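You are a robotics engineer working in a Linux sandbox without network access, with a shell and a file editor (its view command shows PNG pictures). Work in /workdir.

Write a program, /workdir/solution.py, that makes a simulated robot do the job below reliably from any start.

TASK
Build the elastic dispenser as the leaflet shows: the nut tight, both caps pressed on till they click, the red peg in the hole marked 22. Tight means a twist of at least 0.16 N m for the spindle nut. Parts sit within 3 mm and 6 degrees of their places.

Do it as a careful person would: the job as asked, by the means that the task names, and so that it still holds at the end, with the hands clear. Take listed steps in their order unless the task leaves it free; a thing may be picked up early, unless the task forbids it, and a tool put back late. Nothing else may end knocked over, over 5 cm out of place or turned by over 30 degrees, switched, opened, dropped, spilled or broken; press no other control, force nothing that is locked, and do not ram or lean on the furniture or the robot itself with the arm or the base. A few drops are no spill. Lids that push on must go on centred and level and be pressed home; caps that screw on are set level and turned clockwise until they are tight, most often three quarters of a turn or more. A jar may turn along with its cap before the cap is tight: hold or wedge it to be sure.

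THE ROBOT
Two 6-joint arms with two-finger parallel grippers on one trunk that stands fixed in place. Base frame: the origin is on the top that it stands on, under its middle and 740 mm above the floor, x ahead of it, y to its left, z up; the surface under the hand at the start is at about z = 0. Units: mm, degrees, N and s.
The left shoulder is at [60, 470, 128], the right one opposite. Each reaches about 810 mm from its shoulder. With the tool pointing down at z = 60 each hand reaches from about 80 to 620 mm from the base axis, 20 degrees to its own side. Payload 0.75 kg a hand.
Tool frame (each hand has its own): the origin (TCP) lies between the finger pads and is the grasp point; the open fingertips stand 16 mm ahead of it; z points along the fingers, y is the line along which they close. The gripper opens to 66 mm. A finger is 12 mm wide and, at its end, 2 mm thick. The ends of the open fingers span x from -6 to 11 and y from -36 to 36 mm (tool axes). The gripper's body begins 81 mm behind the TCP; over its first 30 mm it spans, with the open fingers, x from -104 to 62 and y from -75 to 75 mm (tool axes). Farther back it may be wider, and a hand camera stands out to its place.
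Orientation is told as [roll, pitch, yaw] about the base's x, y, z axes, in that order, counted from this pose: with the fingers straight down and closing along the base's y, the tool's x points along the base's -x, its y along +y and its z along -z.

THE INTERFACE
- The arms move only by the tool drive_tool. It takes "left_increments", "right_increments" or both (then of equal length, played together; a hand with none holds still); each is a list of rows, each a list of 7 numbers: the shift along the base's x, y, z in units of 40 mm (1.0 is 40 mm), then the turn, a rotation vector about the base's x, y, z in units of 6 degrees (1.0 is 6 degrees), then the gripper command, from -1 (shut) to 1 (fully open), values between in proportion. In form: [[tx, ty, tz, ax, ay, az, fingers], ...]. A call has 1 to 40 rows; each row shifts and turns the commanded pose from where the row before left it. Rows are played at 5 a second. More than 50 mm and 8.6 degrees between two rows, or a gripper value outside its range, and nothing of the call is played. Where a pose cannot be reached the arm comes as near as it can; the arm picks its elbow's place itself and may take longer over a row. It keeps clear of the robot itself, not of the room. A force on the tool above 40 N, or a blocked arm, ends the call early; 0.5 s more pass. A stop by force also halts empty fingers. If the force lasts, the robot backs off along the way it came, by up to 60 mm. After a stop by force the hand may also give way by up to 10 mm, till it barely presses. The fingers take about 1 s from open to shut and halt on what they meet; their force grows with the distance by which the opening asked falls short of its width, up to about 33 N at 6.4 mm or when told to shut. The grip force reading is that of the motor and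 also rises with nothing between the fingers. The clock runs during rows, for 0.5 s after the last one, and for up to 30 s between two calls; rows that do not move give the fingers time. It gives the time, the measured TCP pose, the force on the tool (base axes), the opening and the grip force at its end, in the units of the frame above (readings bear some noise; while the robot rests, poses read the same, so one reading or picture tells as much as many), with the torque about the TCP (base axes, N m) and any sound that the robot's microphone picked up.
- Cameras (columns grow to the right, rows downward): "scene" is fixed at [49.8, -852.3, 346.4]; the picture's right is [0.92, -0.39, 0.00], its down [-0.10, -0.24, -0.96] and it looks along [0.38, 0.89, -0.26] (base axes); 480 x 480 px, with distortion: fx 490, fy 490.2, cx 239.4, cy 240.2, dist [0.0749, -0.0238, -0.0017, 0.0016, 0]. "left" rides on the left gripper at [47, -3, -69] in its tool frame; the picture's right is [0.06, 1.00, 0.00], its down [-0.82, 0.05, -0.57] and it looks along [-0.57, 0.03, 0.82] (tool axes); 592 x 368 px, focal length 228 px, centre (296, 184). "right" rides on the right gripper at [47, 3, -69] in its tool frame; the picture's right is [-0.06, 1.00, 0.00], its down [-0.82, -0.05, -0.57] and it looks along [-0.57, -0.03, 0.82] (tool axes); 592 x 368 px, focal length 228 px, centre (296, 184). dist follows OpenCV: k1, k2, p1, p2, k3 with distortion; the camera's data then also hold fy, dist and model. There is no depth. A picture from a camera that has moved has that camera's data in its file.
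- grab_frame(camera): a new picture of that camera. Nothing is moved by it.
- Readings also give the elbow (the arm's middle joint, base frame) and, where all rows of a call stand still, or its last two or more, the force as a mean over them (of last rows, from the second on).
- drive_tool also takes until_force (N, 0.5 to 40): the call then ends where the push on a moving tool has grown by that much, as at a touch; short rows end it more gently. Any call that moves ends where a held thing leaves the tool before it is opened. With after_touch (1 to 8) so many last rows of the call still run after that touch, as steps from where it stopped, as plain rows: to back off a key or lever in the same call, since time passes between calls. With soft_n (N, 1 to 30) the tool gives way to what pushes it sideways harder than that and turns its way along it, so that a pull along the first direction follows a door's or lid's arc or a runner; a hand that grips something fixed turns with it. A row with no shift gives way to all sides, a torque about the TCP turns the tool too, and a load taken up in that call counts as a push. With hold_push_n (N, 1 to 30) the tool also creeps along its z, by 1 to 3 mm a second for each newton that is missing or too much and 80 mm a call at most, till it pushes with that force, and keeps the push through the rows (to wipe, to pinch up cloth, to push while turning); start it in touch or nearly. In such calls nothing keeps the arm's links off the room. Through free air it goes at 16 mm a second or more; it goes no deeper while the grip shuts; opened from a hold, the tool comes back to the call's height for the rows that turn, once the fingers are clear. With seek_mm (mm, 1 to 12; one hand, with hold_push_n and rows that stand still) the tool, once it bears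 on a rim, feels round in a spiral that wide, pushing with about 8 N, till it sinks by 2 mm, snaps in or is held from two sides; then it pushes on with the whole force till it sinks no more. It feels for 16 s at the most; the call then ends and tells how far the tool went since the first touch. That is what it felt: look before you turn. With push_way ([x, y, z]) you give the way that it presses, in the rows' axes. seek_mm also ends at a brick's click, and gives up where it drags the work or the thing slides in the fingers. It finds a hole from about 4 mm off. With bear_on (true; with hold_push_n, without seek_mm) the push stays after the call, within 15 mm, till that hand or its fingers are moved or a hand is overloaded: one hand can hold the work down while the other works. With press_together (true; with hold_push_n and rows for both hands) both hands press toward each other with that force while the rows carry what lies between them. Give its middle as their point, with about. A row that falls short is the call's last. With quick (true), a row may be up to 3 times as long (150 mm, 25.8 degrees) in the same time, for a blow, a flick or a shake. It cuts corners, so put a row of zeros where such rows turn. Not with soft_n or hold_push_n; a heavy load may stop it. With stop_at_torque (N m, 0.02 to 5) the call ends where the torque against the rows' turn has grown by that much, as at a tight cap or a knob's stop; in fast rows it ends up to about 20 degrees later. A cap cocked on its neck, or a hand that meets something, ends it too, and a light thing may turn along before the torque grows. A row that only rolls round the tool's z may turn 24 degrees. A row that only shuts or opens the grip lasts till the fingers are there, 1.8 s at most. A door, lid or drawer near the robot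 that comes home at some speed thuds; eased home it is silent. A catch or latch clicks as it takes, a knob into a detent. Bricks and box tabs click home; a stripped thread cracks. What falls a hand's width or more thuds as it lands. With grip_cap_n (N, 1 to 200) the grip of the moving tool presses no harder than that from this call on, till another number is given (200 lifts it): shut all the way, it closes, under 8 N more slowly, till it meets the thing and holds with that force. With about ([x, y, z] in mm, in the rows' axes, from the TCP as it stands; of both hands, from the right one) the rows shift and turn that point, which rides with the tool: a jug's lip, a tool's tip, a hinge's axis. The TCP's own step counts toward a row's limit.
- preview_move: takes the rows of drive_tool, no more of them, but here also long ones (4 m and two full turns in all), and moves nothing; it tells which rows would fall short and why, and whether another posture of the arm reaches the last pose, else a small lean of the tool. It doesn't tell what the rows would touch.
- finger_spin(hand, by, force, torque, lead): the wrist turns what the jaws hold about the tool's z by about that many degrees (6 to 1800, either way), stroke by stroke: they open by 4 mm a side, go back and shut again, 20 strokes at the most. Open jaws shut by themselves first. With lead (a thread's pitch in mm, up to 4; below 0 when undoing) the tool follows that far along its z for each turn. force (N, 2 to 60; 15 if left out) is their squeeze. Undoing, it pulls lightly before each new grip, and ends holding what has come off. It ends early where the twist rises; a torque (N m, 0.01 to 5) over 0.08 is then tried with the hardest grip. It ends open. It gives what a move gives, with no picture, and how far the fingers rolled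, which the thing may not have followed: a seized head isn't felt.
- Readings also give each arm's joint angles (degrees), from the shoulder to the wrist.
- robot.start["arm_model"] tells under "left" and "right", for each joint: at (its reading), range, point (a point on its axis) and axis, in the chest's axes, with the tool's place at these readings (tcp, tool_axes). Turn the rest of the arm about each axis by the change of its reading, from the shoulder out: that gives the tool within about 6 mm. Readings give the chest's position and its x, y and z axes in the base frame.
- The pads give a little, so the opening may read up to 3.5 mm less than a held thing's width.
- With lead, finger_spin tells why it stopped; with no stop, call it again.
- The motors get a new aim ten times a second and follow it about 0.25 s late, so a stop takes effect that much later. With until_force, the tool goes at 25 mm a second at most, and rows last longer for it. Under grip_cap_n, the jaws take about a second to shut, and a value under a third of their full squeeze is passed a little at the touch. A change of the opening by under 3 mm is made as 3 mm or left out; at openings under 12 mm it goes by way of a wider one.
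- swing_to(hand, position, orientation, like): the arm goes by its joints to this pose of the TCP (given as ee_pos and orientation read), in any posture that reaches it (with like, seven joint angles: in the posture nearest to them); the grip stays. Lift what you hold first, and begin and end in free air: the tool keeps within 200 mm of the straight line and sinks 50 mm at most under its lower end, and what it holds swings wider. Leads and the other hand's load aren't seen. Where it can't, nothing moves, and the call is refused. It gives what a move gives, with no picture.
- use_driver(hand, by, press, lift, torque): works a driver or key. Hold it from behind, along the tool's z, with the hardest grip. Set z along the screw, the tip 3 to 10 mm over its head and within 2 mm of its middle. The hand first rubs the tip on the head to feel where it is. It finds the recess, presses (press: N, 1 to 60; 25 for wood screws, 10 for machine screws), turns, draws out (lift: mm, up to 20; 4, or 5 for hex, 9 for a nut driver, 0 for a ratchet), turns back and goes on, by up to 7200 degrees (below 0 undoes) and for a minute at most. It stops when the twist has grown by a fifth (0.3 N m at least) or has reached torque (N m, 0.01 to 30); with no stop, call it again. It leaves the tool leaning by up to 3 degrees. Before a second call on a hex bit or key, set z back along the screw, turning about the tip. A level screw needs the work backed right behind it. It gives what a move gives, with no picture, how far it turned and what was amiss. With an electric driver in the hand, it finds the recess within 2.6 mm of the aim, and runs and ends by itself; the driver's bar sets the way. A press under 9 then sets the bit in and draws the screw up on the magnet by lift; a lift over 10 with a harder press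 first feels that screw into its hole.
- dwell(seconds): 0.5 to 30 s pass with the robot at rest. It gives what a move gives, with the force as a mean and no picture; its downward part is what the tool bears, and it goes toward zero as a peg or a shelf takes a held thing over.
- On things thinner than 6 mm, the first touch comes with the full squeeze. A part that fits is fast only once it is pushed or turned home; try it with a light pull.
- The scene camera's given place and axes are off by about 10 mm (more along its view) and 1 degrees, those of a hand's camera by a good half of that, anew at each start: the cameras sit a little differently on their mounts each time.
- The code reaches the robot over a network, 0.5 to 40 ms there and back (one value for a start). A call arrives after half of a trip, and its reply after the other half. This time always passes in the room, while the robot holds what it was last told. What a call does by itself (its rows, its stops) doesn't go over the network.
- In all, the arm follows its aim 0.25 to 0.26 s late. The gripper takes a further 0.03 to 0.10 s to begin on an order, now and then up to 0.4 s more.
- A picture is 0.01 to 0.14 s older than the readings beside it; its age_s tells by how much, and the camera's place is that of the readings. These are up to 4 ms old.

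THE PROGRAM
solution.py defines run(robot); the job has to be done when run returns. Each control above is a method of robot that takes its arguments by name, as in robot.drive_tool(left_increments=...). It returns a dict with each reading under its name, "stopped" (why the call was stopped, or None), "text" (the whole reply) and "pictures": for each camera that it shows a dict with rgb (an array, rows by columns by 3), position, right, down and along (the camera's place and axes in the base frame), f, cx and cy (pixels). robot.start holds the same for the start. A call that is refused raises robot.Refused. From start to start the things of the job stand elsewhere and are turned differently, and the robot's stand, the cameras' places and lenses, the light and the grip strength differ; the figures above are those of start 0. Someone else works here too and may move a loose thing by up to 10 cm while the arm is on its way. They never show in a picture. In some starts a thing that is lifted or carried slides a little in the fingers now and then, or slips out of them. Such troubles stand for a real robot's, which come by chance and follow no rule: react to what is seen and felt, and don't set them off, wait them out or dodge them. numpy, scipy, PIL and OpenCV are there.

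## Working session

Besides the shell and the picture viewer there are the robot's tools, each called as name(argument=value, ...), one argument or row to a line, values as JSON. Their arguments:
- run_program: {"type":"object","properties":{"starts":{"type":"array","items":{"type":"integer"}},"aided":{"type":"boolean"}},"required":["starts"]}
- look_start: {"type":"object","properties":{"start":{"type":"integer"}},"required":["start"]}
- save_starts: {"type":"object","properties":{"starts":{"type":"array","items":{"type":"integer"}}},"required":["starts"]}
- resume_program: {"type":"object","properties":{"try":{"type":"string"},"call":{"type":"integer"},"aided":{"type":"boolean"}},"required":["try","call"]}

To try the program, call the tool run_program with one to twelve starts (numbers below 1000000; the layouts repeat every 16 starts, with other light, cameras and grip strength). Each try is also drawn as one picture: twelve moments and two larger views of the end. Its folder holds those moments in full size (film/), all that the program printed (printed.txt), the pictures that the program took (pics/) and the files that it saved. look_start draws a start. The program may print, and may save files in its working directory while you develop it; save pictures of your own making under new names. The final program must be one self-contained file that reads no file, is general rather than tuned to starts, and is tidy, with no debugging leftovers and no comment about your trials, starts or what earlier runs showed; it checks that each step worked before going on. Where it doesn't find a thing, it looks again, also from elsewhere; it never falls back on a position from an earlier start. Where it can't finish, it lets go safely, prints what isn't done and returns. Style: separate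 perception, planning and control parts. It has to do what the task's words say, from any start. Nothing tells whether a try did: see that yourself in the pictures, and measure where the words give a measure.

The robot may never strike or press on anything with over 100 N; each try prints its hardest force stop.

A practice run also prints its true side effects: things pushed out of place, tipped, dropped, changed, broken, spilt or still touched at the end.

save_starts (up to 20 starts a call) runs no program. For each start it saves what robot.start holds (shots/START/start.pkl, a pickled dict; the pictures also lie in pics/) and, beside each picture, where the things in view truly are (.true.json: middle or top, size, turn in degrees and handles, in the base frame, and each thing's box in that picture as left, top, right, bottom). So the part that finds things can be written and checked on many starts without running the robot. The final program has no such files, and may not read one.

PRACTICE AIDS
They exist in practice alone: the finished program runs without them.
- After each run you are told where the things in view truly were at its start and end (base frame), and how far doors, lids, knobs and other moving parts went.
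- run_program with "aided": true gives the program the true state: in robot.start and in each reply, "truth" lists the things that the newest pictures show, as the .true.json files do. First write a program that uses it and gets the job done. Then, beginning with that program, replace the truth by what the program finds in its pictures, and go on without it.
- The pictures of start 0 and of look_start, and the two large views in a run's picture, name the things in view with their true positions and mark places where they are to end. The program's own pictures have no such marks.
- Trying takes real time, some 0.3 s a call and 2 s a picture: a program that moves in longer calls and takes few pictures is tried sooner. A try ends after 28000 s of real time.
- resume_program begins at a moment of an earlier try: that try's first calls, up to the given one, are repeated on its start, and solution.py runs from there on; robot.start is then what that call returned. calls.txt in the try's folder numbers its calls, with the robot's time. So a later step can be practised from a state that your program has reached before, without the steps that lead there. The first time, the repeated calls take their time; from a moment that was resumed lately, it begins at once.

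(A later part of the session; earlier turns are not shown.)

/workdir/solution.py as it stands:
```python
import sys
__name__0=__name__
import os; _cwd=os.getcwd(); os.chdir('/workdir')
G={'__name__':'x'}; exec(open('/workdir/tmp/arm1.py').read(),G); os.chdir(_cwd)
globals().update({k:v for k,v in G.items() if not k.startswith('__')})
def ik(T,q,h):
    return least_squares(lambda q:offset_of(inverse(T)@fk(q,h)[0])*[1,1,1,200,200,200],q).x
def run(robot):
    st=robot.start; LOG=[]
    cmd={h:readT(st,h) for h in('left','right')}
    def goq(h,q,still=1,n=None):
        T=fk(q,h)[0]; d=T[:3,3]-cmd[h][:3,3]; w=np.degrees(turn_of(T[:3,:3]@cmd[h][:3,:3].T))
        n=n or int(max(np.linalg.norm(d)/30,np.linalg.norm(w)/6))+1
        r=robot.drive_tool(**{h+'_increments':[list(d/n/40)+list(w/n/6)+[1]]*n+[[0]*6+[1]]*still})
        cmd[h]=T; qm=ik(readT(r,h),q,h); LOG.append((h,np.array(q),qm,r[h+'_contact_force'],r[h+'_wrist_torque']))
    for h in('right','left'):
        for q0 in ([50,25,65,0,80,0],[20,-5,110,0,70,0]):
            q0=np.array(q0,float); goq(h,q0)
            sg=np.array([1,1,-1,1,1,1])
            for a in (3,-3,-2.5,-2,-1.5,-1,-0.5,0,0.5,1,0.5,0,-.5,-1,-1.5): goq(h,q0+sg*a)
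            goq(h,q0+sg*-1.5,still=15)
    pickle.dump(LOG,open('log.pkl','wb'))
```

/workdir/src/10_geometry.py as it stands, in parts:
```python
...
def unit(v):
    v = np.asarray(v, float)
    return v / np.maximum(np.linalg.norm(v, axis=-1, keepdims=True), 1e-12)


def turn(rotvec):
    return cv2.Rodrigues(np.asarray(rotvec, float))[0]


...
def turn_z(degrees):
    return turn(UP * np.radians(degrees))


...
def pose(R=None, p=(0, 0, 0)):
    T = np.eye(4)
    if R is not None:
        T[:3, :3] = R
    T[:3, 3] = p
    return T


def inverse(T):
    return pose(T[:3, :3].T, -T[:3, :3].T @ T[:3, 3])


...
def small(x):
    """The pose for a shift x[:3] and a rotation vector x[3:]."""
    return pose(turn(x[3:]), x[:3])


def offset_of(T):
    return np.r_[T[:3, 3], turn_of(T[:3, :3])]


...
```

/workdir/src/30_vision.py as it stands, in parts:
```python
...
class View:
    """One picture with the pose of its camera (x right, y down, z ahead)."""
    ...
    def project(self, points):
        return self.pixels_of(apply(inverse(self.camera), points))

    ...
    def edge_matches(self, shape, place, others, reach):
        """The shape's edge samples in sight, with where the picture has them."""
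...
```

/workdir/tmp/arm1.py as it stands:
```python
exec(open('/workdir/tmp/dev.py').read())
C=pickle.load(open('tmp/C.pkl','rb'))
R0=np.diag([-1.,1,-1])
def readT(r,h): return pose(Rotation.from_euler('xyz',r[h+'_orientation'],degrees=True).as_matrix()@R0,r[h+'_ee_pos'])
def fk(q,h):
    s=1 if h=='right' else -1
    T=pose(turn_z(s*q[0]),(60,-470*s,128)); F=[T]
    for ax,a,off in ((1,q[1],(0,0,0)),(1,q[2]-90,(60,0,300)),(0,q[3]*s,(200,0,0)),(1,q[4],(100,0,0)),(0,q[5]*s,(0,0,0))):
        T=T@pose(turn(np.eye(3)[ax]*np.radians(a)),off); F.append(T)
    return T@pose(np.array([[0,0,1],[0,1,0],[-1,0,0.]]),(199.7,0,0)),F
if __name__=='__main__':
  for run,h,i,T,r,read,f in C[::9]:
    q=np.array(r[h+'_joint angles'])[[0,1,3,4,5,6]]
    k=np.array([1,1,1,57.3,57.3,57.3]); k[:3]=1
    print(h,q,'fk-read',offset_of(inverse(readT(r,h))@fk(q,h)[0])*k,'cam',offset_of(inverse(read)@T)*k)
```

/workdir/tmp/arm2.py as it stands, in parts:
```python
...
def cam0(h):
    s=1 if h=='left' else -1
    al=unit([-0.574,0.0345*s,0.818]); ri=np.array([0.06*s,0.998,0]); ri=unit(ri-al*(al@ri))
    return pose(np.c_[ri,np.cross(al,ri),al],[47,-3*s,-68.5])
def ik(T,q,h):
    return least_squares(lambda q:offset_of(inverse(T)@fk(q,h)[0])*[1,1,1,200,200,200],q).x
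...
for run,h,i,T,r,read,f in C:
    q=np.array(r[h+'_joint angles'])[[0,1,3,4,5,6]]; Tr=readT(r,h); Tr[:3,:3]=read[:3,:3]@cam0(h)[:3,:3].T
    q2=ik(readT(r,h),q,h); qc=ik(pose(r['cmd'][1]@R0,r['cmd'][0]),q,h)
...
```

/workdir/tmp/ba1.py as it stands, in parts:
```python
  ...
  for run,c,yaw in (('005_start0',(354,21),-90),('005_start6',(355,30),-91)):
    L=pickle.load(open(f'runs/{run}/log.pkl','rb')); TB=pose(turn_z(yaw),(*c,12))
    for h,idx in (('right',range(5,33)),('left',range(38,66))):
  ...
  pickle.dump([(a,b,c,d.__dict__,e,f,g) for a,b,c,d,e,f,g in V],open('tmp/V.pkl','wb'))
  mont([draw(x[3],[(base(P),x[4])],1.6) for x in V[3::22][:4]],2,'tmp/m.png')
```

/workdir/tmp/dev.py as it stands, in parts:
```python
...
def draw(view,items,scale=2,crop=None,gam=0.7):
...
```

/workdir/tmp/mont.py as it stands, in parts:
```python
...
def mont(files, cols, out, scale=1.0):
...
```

run_program(
  starts=[1,7],
)

```text
start 1: the program ran to its end; ended at 85 s after 68 calls; force stops 0; side effects: none; picture: runs/006_start1/film.png
truly, at the start (base frame, mm): dispenser base middle [360.0, 30.0, 49.0], turned -90.0 degrees; brake washer middle [500.0, 165.0, 23.0], turned -90.0 degrees; reel turntable middle [279.0, 351.0, 33.0], turned 108.0 degrees; elastic roll middle [472.0, 273.0, 29.0], turned -7.0 degrees; reel cover middle [460.0, -206.0, 22.0], turned 8.0 degrees; guide roller middle [493.0, -65.0, 24.0], turned -23.0 degrees; guide roller middle [517.0, -115.0, 24.0], turned -6.0 degrees; guide roller middle [500.0, -21.0, 24.0], turned -90.0 degrees; bridge plate middle [263.0, -225.0, 27.0], turned -90.0 degrees; length peg middle [462.0, 65.0, 30.0], turned 77.0 degrees; spindle nut middle [355.0, -170.0, 20.0], turned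 -90.0 degrees; pin cap middle [374.0, -302.0, 21.0], turned 61.0 degrees; pin cap middle [371.0, -365.0, 9.0], turned 57.0 degrees; dispenser kit board middle [485.0, 30.0, 14.0], turned -90.0 degrees; teal scrunchie middle [235.0, -408.0, 14.0], its own corners [[222.0, -383.0, 15.0], [211.0, -425.0, 13.0], [255.0, -428.0, 13.0], [248.0, -382.0, 14.0]], 71% lying open; dispenser leaflet middle [669.0, 30.0, 145.0], turned -90.0 degrees
truly, at the end (base frame, mm): dispenser base middle [360.0, 30.0, 49.0], turned -90.0 degrees; brake washer middle [500.0, 165.0, 23.0], turned -90.0 degrees; reel turntable middle [279.0, 351.0, 33.0], turned 108.0 degrees; elastic roll middle [472.0, 273.0, 29.0], turned -7.0 degrees; reel cover middle [460.0, -206.0, 22.0], turned 8.0 degrees; guide roller middle [493.0, -65.0, 24.0], turned -23.0 degrees; guide roller middle [517.0, -115.0, 24.0], turned -6.0 degrees; guide roller middle [500.0, -21.0, 24.0], turned -90.0 degrees; bridge plate middle [263.0, -225.0, 27.0], turned -90.0 degrees; length peg middle [462.0, 65.0, 30.0], turned 77.0 degrees; spindle nut middle [355.0, -170.0, 20.0], turned -90.0 degrees; pin cap middle [374.0, -302.0, 21.0], turned 61.0 degrees; pin cap middle [371.0, -365.0, 9.0], turned 57.0 degrees; red scrunchie middle [360.0, 464.0, 14.0], its own corners [[337.0, 480.0, 14.0], [340.0, 444.0, 13.0], [384.0, 446.0, 13.0], [383.0, 480.0, 14.0]], 71% lying open; ribbon reel middle [450.0, 464.0, 15.0], turned -90.0 degrees; teal scrunchie middle [235.0, -408.0, 14.0], its own corners [[222.0, -383.0, 15.0], [211.0, -425.0, 13.0], [255.0, -428.0, 13.0], [248.0, -382.0, 14.0]], 71% lying open

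start 7: the program ran to its end; ended at 83 s after 68 calls; force stops 0; side effects: none; picture: runs/006_start7/film.png
truly, at the start (base frame, mm): dispenser base middle [329.0, 16.0, 49.0], turned 91.0 degrees; brake washer middle [480.0, 161.0, 23.0], turned -88.0 degrees; reel turntable middle [233.0, 268.0, 33.0], turned 111.0 degrees; elastic roll middle [382.0, 358.0, 29.0], turned 20.0 degrees; reel cover middle [446.0, -299.0, 22.0], turned -151.0 degrees; guide roller middle [402.0, 213.0, 24.0], turned 45.0 degrees; guide roller middle [485.0, 243.0, 24.0], turned -84.0 degrees; guide roller middle [526.0, -23.0, 24.0], turned 20.0 degrees; bridge plate middle [260.0, -239.0, 27.0], turned -88.0 degrees; length peg middle [533.0, -179.0, 30.0], turned -162.0 degrees; spindle nut middle [350.0, -180.0, 20.0], turned -88.0 degrees; pin cap middle [348.0, -336.0, 21.0], turned -95.0 degrees; pin cap middle [310.0, -315.0, 21.0], turned -131.0 degrees; dispenser kit board middle [471.0, 25.0, 14.0], turned -88.0 degrees; dispenser leaflet middle [654.0, 33.0, 145.0], turned -88.0 degrees; teal scrunchie middle [235.0, -408.0, 14.0], its own corners [[222.0, -383.0, 15.0], [211.0, -425.0, 13.0], [255.0, -428.0, 13.0], [248.0, -382.0, 14.0]], 71% lying open
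truly, at the end (base frame, mm): dispenser base middle [329.0, 16.0, 49.0], turned 91.0 degrees; brake washer middle [480.0, 161.0, 23.0], turned -88.0 degrees; reel turntable middle [233.0, 268.0, 33.0], turned 111.0 degrees; elastic roll middle [382.0, 358.0, 29.0], turned 20.0 degrees; reel cover middle [446.0, -299.0, 22.0], turned -151.0 degrees; guide roller middle [402.0, 213.0, 24.0], turned 45.0 degrees; guide roller middle [485.0, 243.0, 24.0], turned -84.0 degrees; guide roller middle [526.0, -23.0, 24.0], turned 20.0 degrees; bridge plate middle [260.0, -239.0, 27.0], turned -88.0 degrees; length peg middle [533.0, -179.0, 30.0], turned -162.0 degrees; spindle nut middle [350.0, -180.0, 20.0], turned -88.0 degrees; pin cap middle [348.0, -336.0, 21.0], turned -95.0 degrees; pin cap middle [310.0, -315.0, 21.0], turned -131.0 degrees; red scrunchie middle [360.0, 464.0, 14.0], its own corners [[337.0, 480.0, 14.0], [340.0, 444.0, 13.0], [384.0, 446.0, 13.0], [383.0, 480.0, 14.0]], 71% lying open; ribbon reel middle [450.0, 464.0, 15.0], turned -90.0 degrees; teal scrunchie middle [235.0, -408.0, 14.0], its own corners [[222.0, -383.0, 15.0], [211.0, -425.0, 13.0], [255.0, -428.0, 13.0], [248.0, -382.0, 14.0]], 71% lying open
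```

```bash
cd /workdir; python3 - <<'E'
import pickle,glob,numpy as np
np.set_printoptions(precision=2,suppress=True,linewidth=170)
for n,f in enumerate(sorted(glob.glob('runs/006*/log.pkl'))):
    L=pickle.load(open(f,'rb')); print(f)
    for k in range(4):
        S=L[k*17:k*17+17]
        if n==0 and k==0:
            for h,q,qm,F,T in S: print(q[0]-S[0][1][0],(q-qm),F,T)
        up=S[9][1]-S[9][2]; dn=S[15][1]-S[15][2]; print(S[0][0],'b',(up-dn)/2,'c',(up+dn)/2,'b fast',((S[1][1]-S[1][2])-(S[2][1]-S[2][2]))/2)
E
```

```text
runs/006_start1/log.pkl
0.0 [ 0.04  0.45 -0.22 -1.04 -0.43  0.31] [-1.5, -1.6, 0.4] [-0.05, 0.04, -0.06]
3.0 [ 0.54  0.09 -0.19 -0.84 -0.54  0.88] [-2.1, -3.3, -2.2] [0.04, -0.04, 0.02]
-3.0 [ 0.14 -1.46  1.06 -1.3  -1.18  0.32] [3.2, 3.2, 0.1] [0.03, 0.02, -0.05]
-2.5 [ 0.63 -0.95  0.55 -1.19 -0.7   0.79] [2.0, 2.5, 1.0] [-0.07, -0.03, 0.01]
-2.0 [ 0.5  -0.4   0.02 -0.86 -0.45  0.72] [-0.4, -0.1, -0.6] [0.0, -0.02, 0.05]
-1.5 [ 0.59  0.05 -0.14 -0.94 -0.48  0.74] [-2.3, -2.0, -1.3] [-0.02, 0.01, 0.01]
-1.0 [ 0.45 -0.04  0.06 -0.87 -0.81  0.5 ] [-3.2, -3.7, -1.8] [0.02, -0.04, 0.02]
-0.5 [ 0.55  0.23 -0.27 -0.99 -0.36  0.62] [-1.0, -2.4, -0.8] [-0.01, -0.07, 0.09]
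0.0 [ 0.75  0.25 -0.2  -0.92 -0.55  0.79] [-3.5, -3.9, -1.4] [-0.02, -0.04, 0.06]
0.5 [ 0.62  0.04 -0.03 -0.8  -0.71  0.62] [-3.2, -3.8, -1.0] [-0.02, -0.06, 0.04]
1.0 [ 0.59  0.47 -0.66 -0.92 -0.19  0.59] [-2.5, -3.8, -1.4] [0.03, -0.04, 0.0]
0.5 [ 0.13 -0.18  0.05 -1.42 -0.56  0.14] [0.2, -0.5, -0.6] [-0.02, 0.04, -0.03]
0.0 [-0.01 -0.61 -0.12 -1.22 -0.17  0.2 ] [2.8, 4.2, 1.5] [0.0, 0.05, -0.03]
-0.5 [ 0.19 -1.04  0.25 -1.44 -0.73  0.44] [3.3, 4.5, 1.0] [-0.04, 0.04, -0.01]
-1.0 [ 0.12 -1.1   0.29 -1.32 -0.6   0.36] [3.5, 4.8, 1.3] [-0.01, 0.05, -0.09]
-1.5 [ 0.   -1.16  0.37 -1.13 -0.39  0.3 ] [3.7, 4.7, 1.0] [0.0, 0.04, -0.05]
-1.5 [ 0.09 -1.05  0.23 -1.15 -0.46  0.39] [1.1, 2.9, 0.3] [-0.04, -0.02, -0.07]
right b [ 0.31  0.6  -0.2   0.17 -0.16  0.16] c [ 0.31 -0.56  0.17 -0.97 -0.55  0.46] b fast [ 0.2   0.77 -0.63  0.23  0.32  0.28]
right b [ 0.44  0.69 -0.83  0.21  0.37  0.3 ] c [ 0.68  0.26  0.15 -1.22 -0.86  1.11] b fast [-0.08  0.51 -0.4   0.25  0.09 -0.21]
left b [ 0.39  0.83 -0.59  0.09  0.14  0.31] c [ 0.27 -0.67  0.19 -1.   -0.42  0.38] b fast [ 0.22  1.01 -0.98  0.33  0.34  0.31]
left b [ 0.44  0.52 -0.54  0.06  0.11  0.25] c [ 0.6   0.31  0.04 -1.17 -0.75  1.  ] b fast [ 0.14  0.38 -0.53  0.45  0.23 -0.07]
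runs/006_start7/log.pkl
right b [ 0.21  0.75 -0.5   0.32  0.14  0.09] c [ 0.5  -0.32 -0.16 -1.14 -0.52  0.63] b fast [ 0.09  0.73 -0.69  0.14  0.43  0.19]
right b [ 0.24  0.57 -0.56  0.17  0.28  0.17] c [ 0.92  0.33  0.22 -1.18 -0.96  1.18] b fast [ 0.04  0.41 -0.54  0.32  0.29 -0.12]
left b [ 0.19  0.61 -0.29  0.2  -0.03  0.23] c [ 0.5  -0.77  0.34 -1.15 -0.67  0.68] b fast [ 0.04  0.83 -0.61  0.33  0.16  0.15]
left b [ 0.13  0.44 -0.45  0.28  0.05  0.12] c [ 0.68  0.17  0.13 -1.07 -0.74  1.11] b fast [ 0.06  0.59 -0.7   0.31  0.32 -0.06]
```

```bash
cd /workdir; python3 - <<'E'
__name__='x'
src=open('/workdir/tmp/arm2.py').read()
exec(src[:src.index("D={}")])
D={}
for run,h,i,T,r,read,f in C:
    q=np.array(r[h+'_joint angles'])[[0,1,3,4,5,6]]
    q2=ik(readT(r,h),q,h); q3=ik(read@inverse(cam0(h)),q,h); Tm=readT(r,h); Tm[:3,:3]=read[:3,:3]@cam0(h)[:3,:3].T; q4=ik(Tm,q,h)
    D.setdefault((run,h),[]).append(((q,q2,q3,q4,(q+q2+q3)/3),T,f[4]))
for (run,h),d in D.items():
    print(run,h,'q3-q',np.std([x[0][2]-x[0][0] for x in d],0))
    for mode in range(5):
        def res(x):
            o=[]
            for qs,T,W in d:
                P=small(x[12:18]*[1,1,1,.0175,.0175,.0175])@fk(qs[mode]+x[:6],h)[0]@cam0(h)@small(x[6:12]*[1,1,1,.0175,.0175,.0175])
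                o+=list(offset_of(inverse(T@pose(None,(0,0,170)))@P@pose(None,(0,0,170)))*[1,1,1,57.3*4,57.3*4,57.3*4])
            return np.r_[o,x/np.r_[[3]*6,[4]*3,[.6]*3,.5,.5,.1,.02,.02,.3]*.5]
        s=least_squares(res,np.zeros(18),loss='soft_l1'); e=s.fun[:-18].reshape(-1,6)/[1,1,1,4,4,4]
        print(mode,'rms',e.std(0))
E
```

```text
005_start0 right q3-q [0.04 0.05 0.05 0.04 0.04 0.05]
0 rms [0.35 0.47 0.31 0.16 0.12 0.13]
1 rms [0.43 0.29 0.28 0.15 0.11 0.12]
2 rms [0.45 0.29 0.3  0.15 0.09 0.13]
3 rms [0.45 0.28 0.28 0.15 0.09 0.13]
4 rms [0.38 0.31 0.27 0.15 0.11 0.12]
005_start0 left q3-q [0.05 0.08 0.15 0.04 0.1  0.05]
0 rms [0.53 0.86 0.59 0.18 0.15 0.09]
1 rms [0.49 0.77 0.53 0.18 0.15 0.08]
2 rms [0.43 0.78 0.55 0.17 0.15 0.08]
3 rms [0.49 0.77 0.52 0.17 0.15 0.08]
4 rms [0.46 0.79 0.53 0.17 0.15 0.08]
005_start6 right q3-q [0.03 0.06 0.06 0.04 0.05 0.06]
0 rms [0.48 0.45 0.32 0.08 0.13 0.12]
1 rms [0.4  0.32 0.35 0.08 0.13 0.12]
2 rms [0.38 0.29 0.34 0.08 0.12 0.12]
3 rms [0.4  0.32 0.34 0.08 0.12 0.12]
4 rms [0.4  0.33 0.31 0.07 0.12 0.12]
005_start6 left q3-q [0.03 0.07 0.09 0.04 0.07 0.05]
0 rms [0.42 0.35 0.51 0.12 0.12 0.09]
1 rms [0.31 0.24 0.48 0.11 0.12 0.08]
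2 rms [0.3  0.27 0.47 0.11 0.12 0.07]
3 rms [0.31 0.24 0.48 0.11 0.12 0.08]
4 rms [0.32 0.23 0.47 0.11 0.11 0.08]
```

```bash
cd /workdir; python3 - <<'E'
s=open('solution.py').read()
s=s[:s.index("    for h in('right','left'):\n        for q0")]
s+='''    h='right'; q0=np.array([50,25,65,0,80,0.]); sg=np.array([1,1,-1,1,1,1]); goq(h,q0)
    for n,still in ((1,0),(1,3),(6,1)):
        for k in range(4):
            goq(h,q0-3*sg,0); goq(h,q0,still,n)
            r=robot.dwell(seconds=0.5); LOG.append((h,q0,ik(readT(r,h),q0,h),r[h+'_contact_force'],r[h+'_wrist_torque']))
    for k in range(12): goq(h,q0+0.15*(k+1)*sg,0)
    pickle.dump(LOG,open('log.pkl','wb'))
'''
open('solution.py','w').write(s)
E
```

```text
(no output)
```

run_program(
  starts=[1],
)

```text
start 1: the program ran to its end; ended at 53 s after 49 calls; force stops 0; side effects: none; picture: runs/007_start1/film.png
truly, at the start (base frame, mm): dispenser base middle [360.0, 30.0, 49.0], turned -90.0 degrees; brake washer middle [500.0, 165.0, 23.0], turned -90.0 degrees; reel turntable middle [279.0, 351.0, 33.0], turned 108.0 degrees; elastic roll middle [472.0, 273.0, 29.0], turned -7.0 degrees; reel cover middle [460.0, -206.0, 22.0], turned 8.0 degrees; guide roller middle [493.0, -65.0, 24.0], turned -23.0 degrees; guide roller middle [517.0, -115.0, 24.0], turned -6.0 degrees; guide roller middle [500.0, -21.0, 24.0], turned -90.0 degrees; bridge plate middle [263.0, -225.0, 27.0], turned -90.0 degrees; length peg middle [462.0, 65.0, 30.0], turned 77.0 degrees; spindle nut middle [355.0, -170.0, 20.0], turned -90.0 degrees; pin cap middle [374.0, -302.0, 21.0], turned 61.0 degrees; pin cap middle [371.0, -365.0, 9.0], turned 57.0 degrees; dispenser kit board middle [485.0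, 30.0, 14.0], turned -90.0 degrees; teal scrunchie middle [235.0, -408.0, 14.0], its own corners [[222.0, -383.0, 15.0], [211.0, -425.0, 13.0], [255.0, -428.0, 13.0], [248.0, -382.0, 14.0]], 71% lying open; dispenser leaflet middle [669.0, 30.0, 145.0], turned -90.0 degrees
truly, at the end (base frame, mm): dispenser base middle [360.0, 30.0, 49.0], turned -90.0 degrees; brake washer middle [500.0, 165.0, 23.0], turned -90.0 degrees; reel turntable middle [279.0, 351.0, 33.0], turned 108.0 degrees; elastic roll middle [472.0, 273.0, 29.0], turned -7.0 degrees; reel cover middle [460.0, -206.0, 22.0], turned 8.0 degrees; guide roller middle [493.0, -65.0, 24.0], turned -23.0 degrees; guide roller middle [517.0, -115.0, 24.0], turned -6.0 degrees; guide roller middle [500.0, -21.0, 24.0], turned -90.0 degrees; bridge plate middle [263.0, -225.0, 27.0], turned -90.0 degrees; length peg middle [462.0, 65.0, 30.0], turned 77.0 degrees; spindle nut middle [355.0, -170.0, 20.0], turned -90.0 degrees; pin cap middle [374.0, -302.0, 21.0], turned 61.0 degrees; pin cap middle [371.0, -365.0, 9.0], turned 57.0 degrees; dispenser kit board middle [485.0, 30.0, 14.0], turned -90.0 degrees; dispenser leaflet middle [669.0, 30.0, 145.0], turned -90.0 degrees; red scrunchie middle [360.0, 464.0, 14.0], its own corners [[337.0, 480.0, 14.0], [340.0, 444.0, 13.0], [384.0, 446.0, 13.0], [383.0, 480.0, 14.0]], 71% lying open
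```

```bash
cd /workdir; python3 - <<'E'
import pickle,glob,numpy as np
np.set_printoptions(precision=2,suppress=True,linewidth=170)
L=pickle.load(open(glob.glob('runs/007*/log.pkl')[0],'rb'))[1:]
for k in range(12): a,b=L[3*k+1:3*k+3]; print(k//4,a[1]-a[2],b[1]-b[2],b[3])
for a in L[36:]: print(a[1]-a[2],a[3])
E
```

```text
0 [ 0.4   0.33 -0.45 -0.83 -0.48  0.83] [ 0.39  0.24 -0.33 -1.11 -0.63  0.76] [-4.2, -3.5, -1.9]
0 [ 0.32  0.26 -0.96 -1.14  0.18  0.91] [ 0.29  0.13 -0.74 -1.13 -0.01  0.88] [-2.3, -3.5, -1.8]
0 [ 0.23  0.1  -0.36 -0.82 -0.24  0.76] [ 0.25 -0.19  0.01 -1.   -0.63  0.71] [-2.9, -3.4, -0.8]
0 [ 0.69  0.58 -0.27 -0.89 -0.82  1.22] [ 0.7   0.49 -0.12 -0.98 -0.89  1.14] [-3.2, -3.1, -1.3]
1 [ 0.31  0.27 -0.37 -1.2  -0.72  0.7 ] [ 0.31  0.24 -0.3  -1.2  -0.76  0.7 ] [-3.3, -3.3, -0.2]
1 [ 0.3   1.08 -1.7  -0.99 -0.2   0.66] [ 0.35  1.05 -1.61 -1.1  -0.25  0.72] [-2.6, -3.5, -1.5]
1 [ 0.48  0.49 -1.03 -1.23 -0.17  0.88] [ 0.48  0.46 -0.96 -1.23 -0.21  0.88] [-3.0, -2.5, -1.1]
1 [ 0.26  0.56 -1.32 -0.98  0.25  0.53] [ 0.25  0.51 -1.22 -0.97  0.2   0.52] [-2.5, -3.0, -0.8]
2 [ 0.61  0.06 -0.25 -0.9  -0.32  0.65] [ 0.59  0.03 -0.17 -0.89 -0.36  0.63] [-2.2, -3.7, -1.4]
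2 [ 0.62  0.58 -1.02 -1.02 -0.07  0.79] [ 0.61  0.64 -1.13 -1.02  0.08  0.78] [-1.7, -2.7, -1.3]
2 [ 0.55  0.17 -0.32 -0.9  -0.66  0.69] [ 0.53  0.14 -0.24 -0.9  -0.7   0.67] [-2.2, -2.7, -1.0]
2 [ 0.58  0.47 -0.95 -1.08 -0.23  0.55] [ 0.56  0.44 -0.87 -1.07 -0.27  0.54] [-2.6, -3.4, -1.5]
[ 0.65  0.57 -0.95 -1.02 -0.08  0.64] [0.4, -1.4, 0.4]
[ 0.57  0.49 -1.13 -0.94 -0.16  0.68] [-2.8, -3.3, -1.0]
[ 0.59  0.58 -1.29 -0.86  0.16  0.61] [-3.3, -4.7, -1.3]
[ 0.41  0.54 -1.26 -0.74  0.23  0.34] [-2.8, -4.0, -2.3]
[ 0.53  0.11 -0.52 -1.18 -0.53  0.43] [-3.9, -3.3, -0.6]
[ 0.66  0.26 -0.66 -1.04 -0.39  0.66] [-1.5, -2.9, -0.7]
[ 0.59  0.29 -0.71 -1.05 -0.3   0.52] [-1.9, -3.6, -1.2]
[ 0.44  0.38 -0.88 -0.86 -0.06  0.37] [-2.6, -2.7, -1.5]
[ 0.5   0.16 -0.48 -0.89 -0.49  0.33] [-2.6, -3.2, -1.0]
[ 0.59  0.1  -0.36 -0.93 -0.49  0.44] [-2.8, -3.0, -1.8]
[ 0.54  0.22 -0.44 -0.87 -0.37  0.51] [-0.9, -2.2, -0.5]
[ 0.43  0.36 -0.62 -0.68 -0.07  0.4 ] [-0.7, -2.0, -0.6]
```

```bash
cd /workdir; cat > src/40_kinematics.py <<'E'
# ----------------------------------------------------------------------------
# Kinematics of one arm (joint angles in degrees, shoulder to wrist)
# ----------------------------------------------------------------------------

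UPPER_ARM = np.array([60.0, 0.0, 300.0])
FOREARM = 300.0
WRIST_TO_TOOL = 199.7
TOOL_DOWN = np.diag([-1.0, 1.0, -1.0])
TOOL_IN_WRIST = np.array([[0.0, 0.0, 1.0], [0.0, 1.0, 0.0], [-1.0, 0.0, 0.0]])


def tool_turn(yaw, tilt=0.0):
    """The tool pointing down and leaning its fingers by tilt toward the bearing yaw."""
    return turn_z(yaw) @ turn([0, -np.radians(tilt), 0]) @ TOOL_DOWN


class Kinematics:
    def __init__(self, side):
        self.sign = 1.0 if side == "right" else -1.0
        self.shoulder = np.array([60.0, -470.0 * self.sign, 128.0])

    def forward(self, joints):
        swing, shoulder, elbow, roll, pitch, spin = np.radians(joints)
        upper = turn([0, 0, self.sign * swing]) @ turn([0, shoulder, 0])
        fore = upper @ turn([0, elbow - np.pi / 2, 0])
        hand = fore @ turn([self.sign * roll, 0, 0]) @ turn([0, pitch, 0]) @ turn([self.sign * spin, 0, 0])
        point = self.shoulder + upper @ UPPER_ARM + FOREARM * fore[:, 0] + WRIST_TO_TOOL * hand[:, 0]
        return pose(hand @ TOOL_IN_WRIST, point)

    def wrist(self, tool):
        return tool[:3, 3] - WRIST_TO_TOOL * tool[:3, 2] - self.shoulder

    def stretch(self, tool):
        """The distance from the shoulder to the wrist."""
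        return float(np.linalg.norm(self.wrist(tool)))

    def backward(self, tool):
        """The joint angles with the elbow up and the wrist bent down."""
        wrist, upper = self.wrist(tool), np.linalg.norm(UPPER_ARM)
        span = min(np.linalg.norm(wrist), upper + FOREARM - 0.5)
        crook = np.arctan2(UPPER_ARM[0], UPPER_ARM[2])
        bend = np.arccos((span ** 2 - upper ** 2 - FOREARM ** 2) / (2 * upper * FOREARM))
        lean = np.arctan2(np.hypot(*wrist[:2]), wrist[2])
        shoulder = lean - np.arctan2(FOREARM * np.sin(bend), upper + FOREARM * np.cos(bend)) - crook
        swing, elbow = np.arctan2(wrist[1], wrist[0]), bend + crook
        fore = turn([0, 0, swing]) @ turn([0, shoulder + elbow - np.pi / 2, 0])
        M = fore.T @ tool[:3, :3] @ TOOL_IN_WRIST.T
        roll, pitch, spin = np.arctan2(M[1, 0], -M[2, 0]), np.arccos(np.clip(M[0, 0], -1, 1)), np.arctan2(M[0, 1], M[0, 2])
        return np.degrees([self.sign * swing, shoulder, elbow, self.sign * roll, pitch, self.sign * spin])


E
cat > tmp/fing1.py <<'E'
__name__='x'
src=open('/workdir/tmp/arm2.py').read()
exec(src[:src.index("D={}")])
K=Kinematics('left'); q=np.array([50,20,70,15,80,-40.]); print(K.backward(K.forward(q)), offset_of(inverse(fk(q,'left')[0])@K.forward(q)))
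D={};M={}
for run,h,i,T,r,read,f in C: D.setdefault((run,h),[]).append((Kinematics(h).backward(readT(r,h)),T))
sc=np.array([1,1,1,.01745,.01745,.01745])
for run in ('005_start0','005_start6'):
    def res(x):
        o=[]
        for j,h in enumerate(('left','right')):
            y=x[12*j:]; K=Kinematics(h)
            for q,T in D[run,h]:
                P=small(x[24:]*sc)@K.forward(q+y[:6])@cam0(h)@small(y[6:12]*sc)
                o+=list(offset_of(inverse(T@pose(None,(0,0,170)))@P@pose(None,(0,0,170)))*[1,1,1,57.3*3,57.3*3,57.3*3])
        return np.r_[o,x/np.r_[([3]*6+[4]*3+[.6]*3)*2,.5,.5,.1,.02,.02,.3]*.4]
    s=least_squares(res,np.zeros(30),loss='soft_l1'); print(s.x)
    for j,h in enumerate(('left','right')): M[run,h]=cam0(h)@small(s.x[12*j+6:][:6]*sc)
V=[]
for run in ('005_start0','005_start6'):
    L=pickle.load(open(f'runs/{run}/log.pkl','rb'))
    for i in (0,1,2,33,34,35):
        h,r,p=L[i]; V.append((View(p,M[run,h].copy()),r[h+'_width'],(run,h)))
class Fing:
    def __init__(s,x,w): s.x=x; s.w=w
    def edges(s,eye):
        a,b,g,k,a2=s.x.reshape(-1,3); rows=[]
        for side in(-1,1):
            f=lambda p:np.array([p[0],side*(s.w/2+p[1]),p[2]])
            for p,q,o,n in((a,b,(0,-side,1),8),(b,g,(-1,-side,0),40),(a2,k,(1,side,0),30)):
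                t=np.linspace(.1,.9,n)[:,None]; rows.append((f(p)*(1-t)+f(q)*t,np.tile(unit(f(q)-f(p)),(n,1)),np.tile(unit(o),(n,1))))
        P,T,O=(np.concatenate(c) for c in zip(*rows)); return P,T,O,np.full(len(P),'black',object),np.ones(len(P),bool)
x=np.array([7.5,0,17,-1,0,16,-13,4.5,-30,14,12,-20,7.5,1,17.]); x0=x.copy(); keys=list(M); dm=np.zeros((4,6))
for reach in (12,8,5,3,2,1.5):
    for v,w,k in V: v.camera=M[k]@small(dm[keys.index(k)]*sc)
    ms=[v.edge_matches(Fing(x,w),np.eye(4),[],reach) for v,w,k in V]
    def res(z):
        o=[]
        for (v,w,k),m in zip(V,ms):
            v.camera=M[k]@small(z[15:].reshape(4,6)[keys.index(k)]*sc)
            o+=list(((v.project(Fing(z[:15],w).edges(0)[0][m.index])-m.pixels)*m.normals).sum(1)*m.trust)
        return np.r_[o,(z[:15]-x0)*.05,(z[[8,11]]-x0[[8,11]])*10,(z[14]-z[2])*10,(z[15:].reshape(4,6)/[.4,.4,.4,.15,.15,.3]).ravel()]
    s=least_squares(res,np.r_[x,dm.ravel()],loss='cauchy',f_scale=reach/3); x=s.x[:15]; dm=s.x[15:].reshape(4,6)
print(x.reshape(-1,3),dm,np.median(abs(s.fun)))
mont([draw(v,[(Fing(x,w),np.eye(4))],2,(150,100,300,200)) for v,w,k in V[:6]],3,'tmp/m.png')
E
python3 tmp/fing1.py
```

```text
[ 50.  20.  70.  15.  80. -40.] [-0.  0.  0. -0. -0. -0.]
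[-2.15 -0.12 -0.19  2.82  2.35  0.74 -3.37  4.61  3.25 -0.15 -0.39 -0.23  2.4   0.09  0.04 -4.02 -3.83 -2.75  3.29  2.8  -9.69  0.4   0.07 -0.15 -0.77  1.91  0.01 -0.04
  0.06 -0.87]
[-0.11  0.05  0.01 -0.63 -1.08 -0.02  3.49  0.03  1.45  0.4   0.59  0.32 -0.8  -0.16 -0.18  2.79 -1.78  0.91 -1.54 -0.98 -0.49 -0.38 -0.25 -0.09 -4.95 -2.6  -0.01  0.03
  0.03  0.02]
[[  7.13  -0.07  15.64]
 [ -1.43  -0.12  15.59]
 [-18.08   4.5  -30.  ]
 [ 15.54  17.33 -20.  ]
 [  8.41   1.86  15.64]] [[-0.48 -0.16  0.23 -0.01  0.11  0.21]
 [ 0.07  0.03 -0.61  0.03 -0.   -0.31]
 [ 0.02  0.12 -0.03  0.02 -0.05  0.33]
 [ 1.04 -0.03 -0.02 -0.04 -0.4   0.08]] 0.0956294291271472
```

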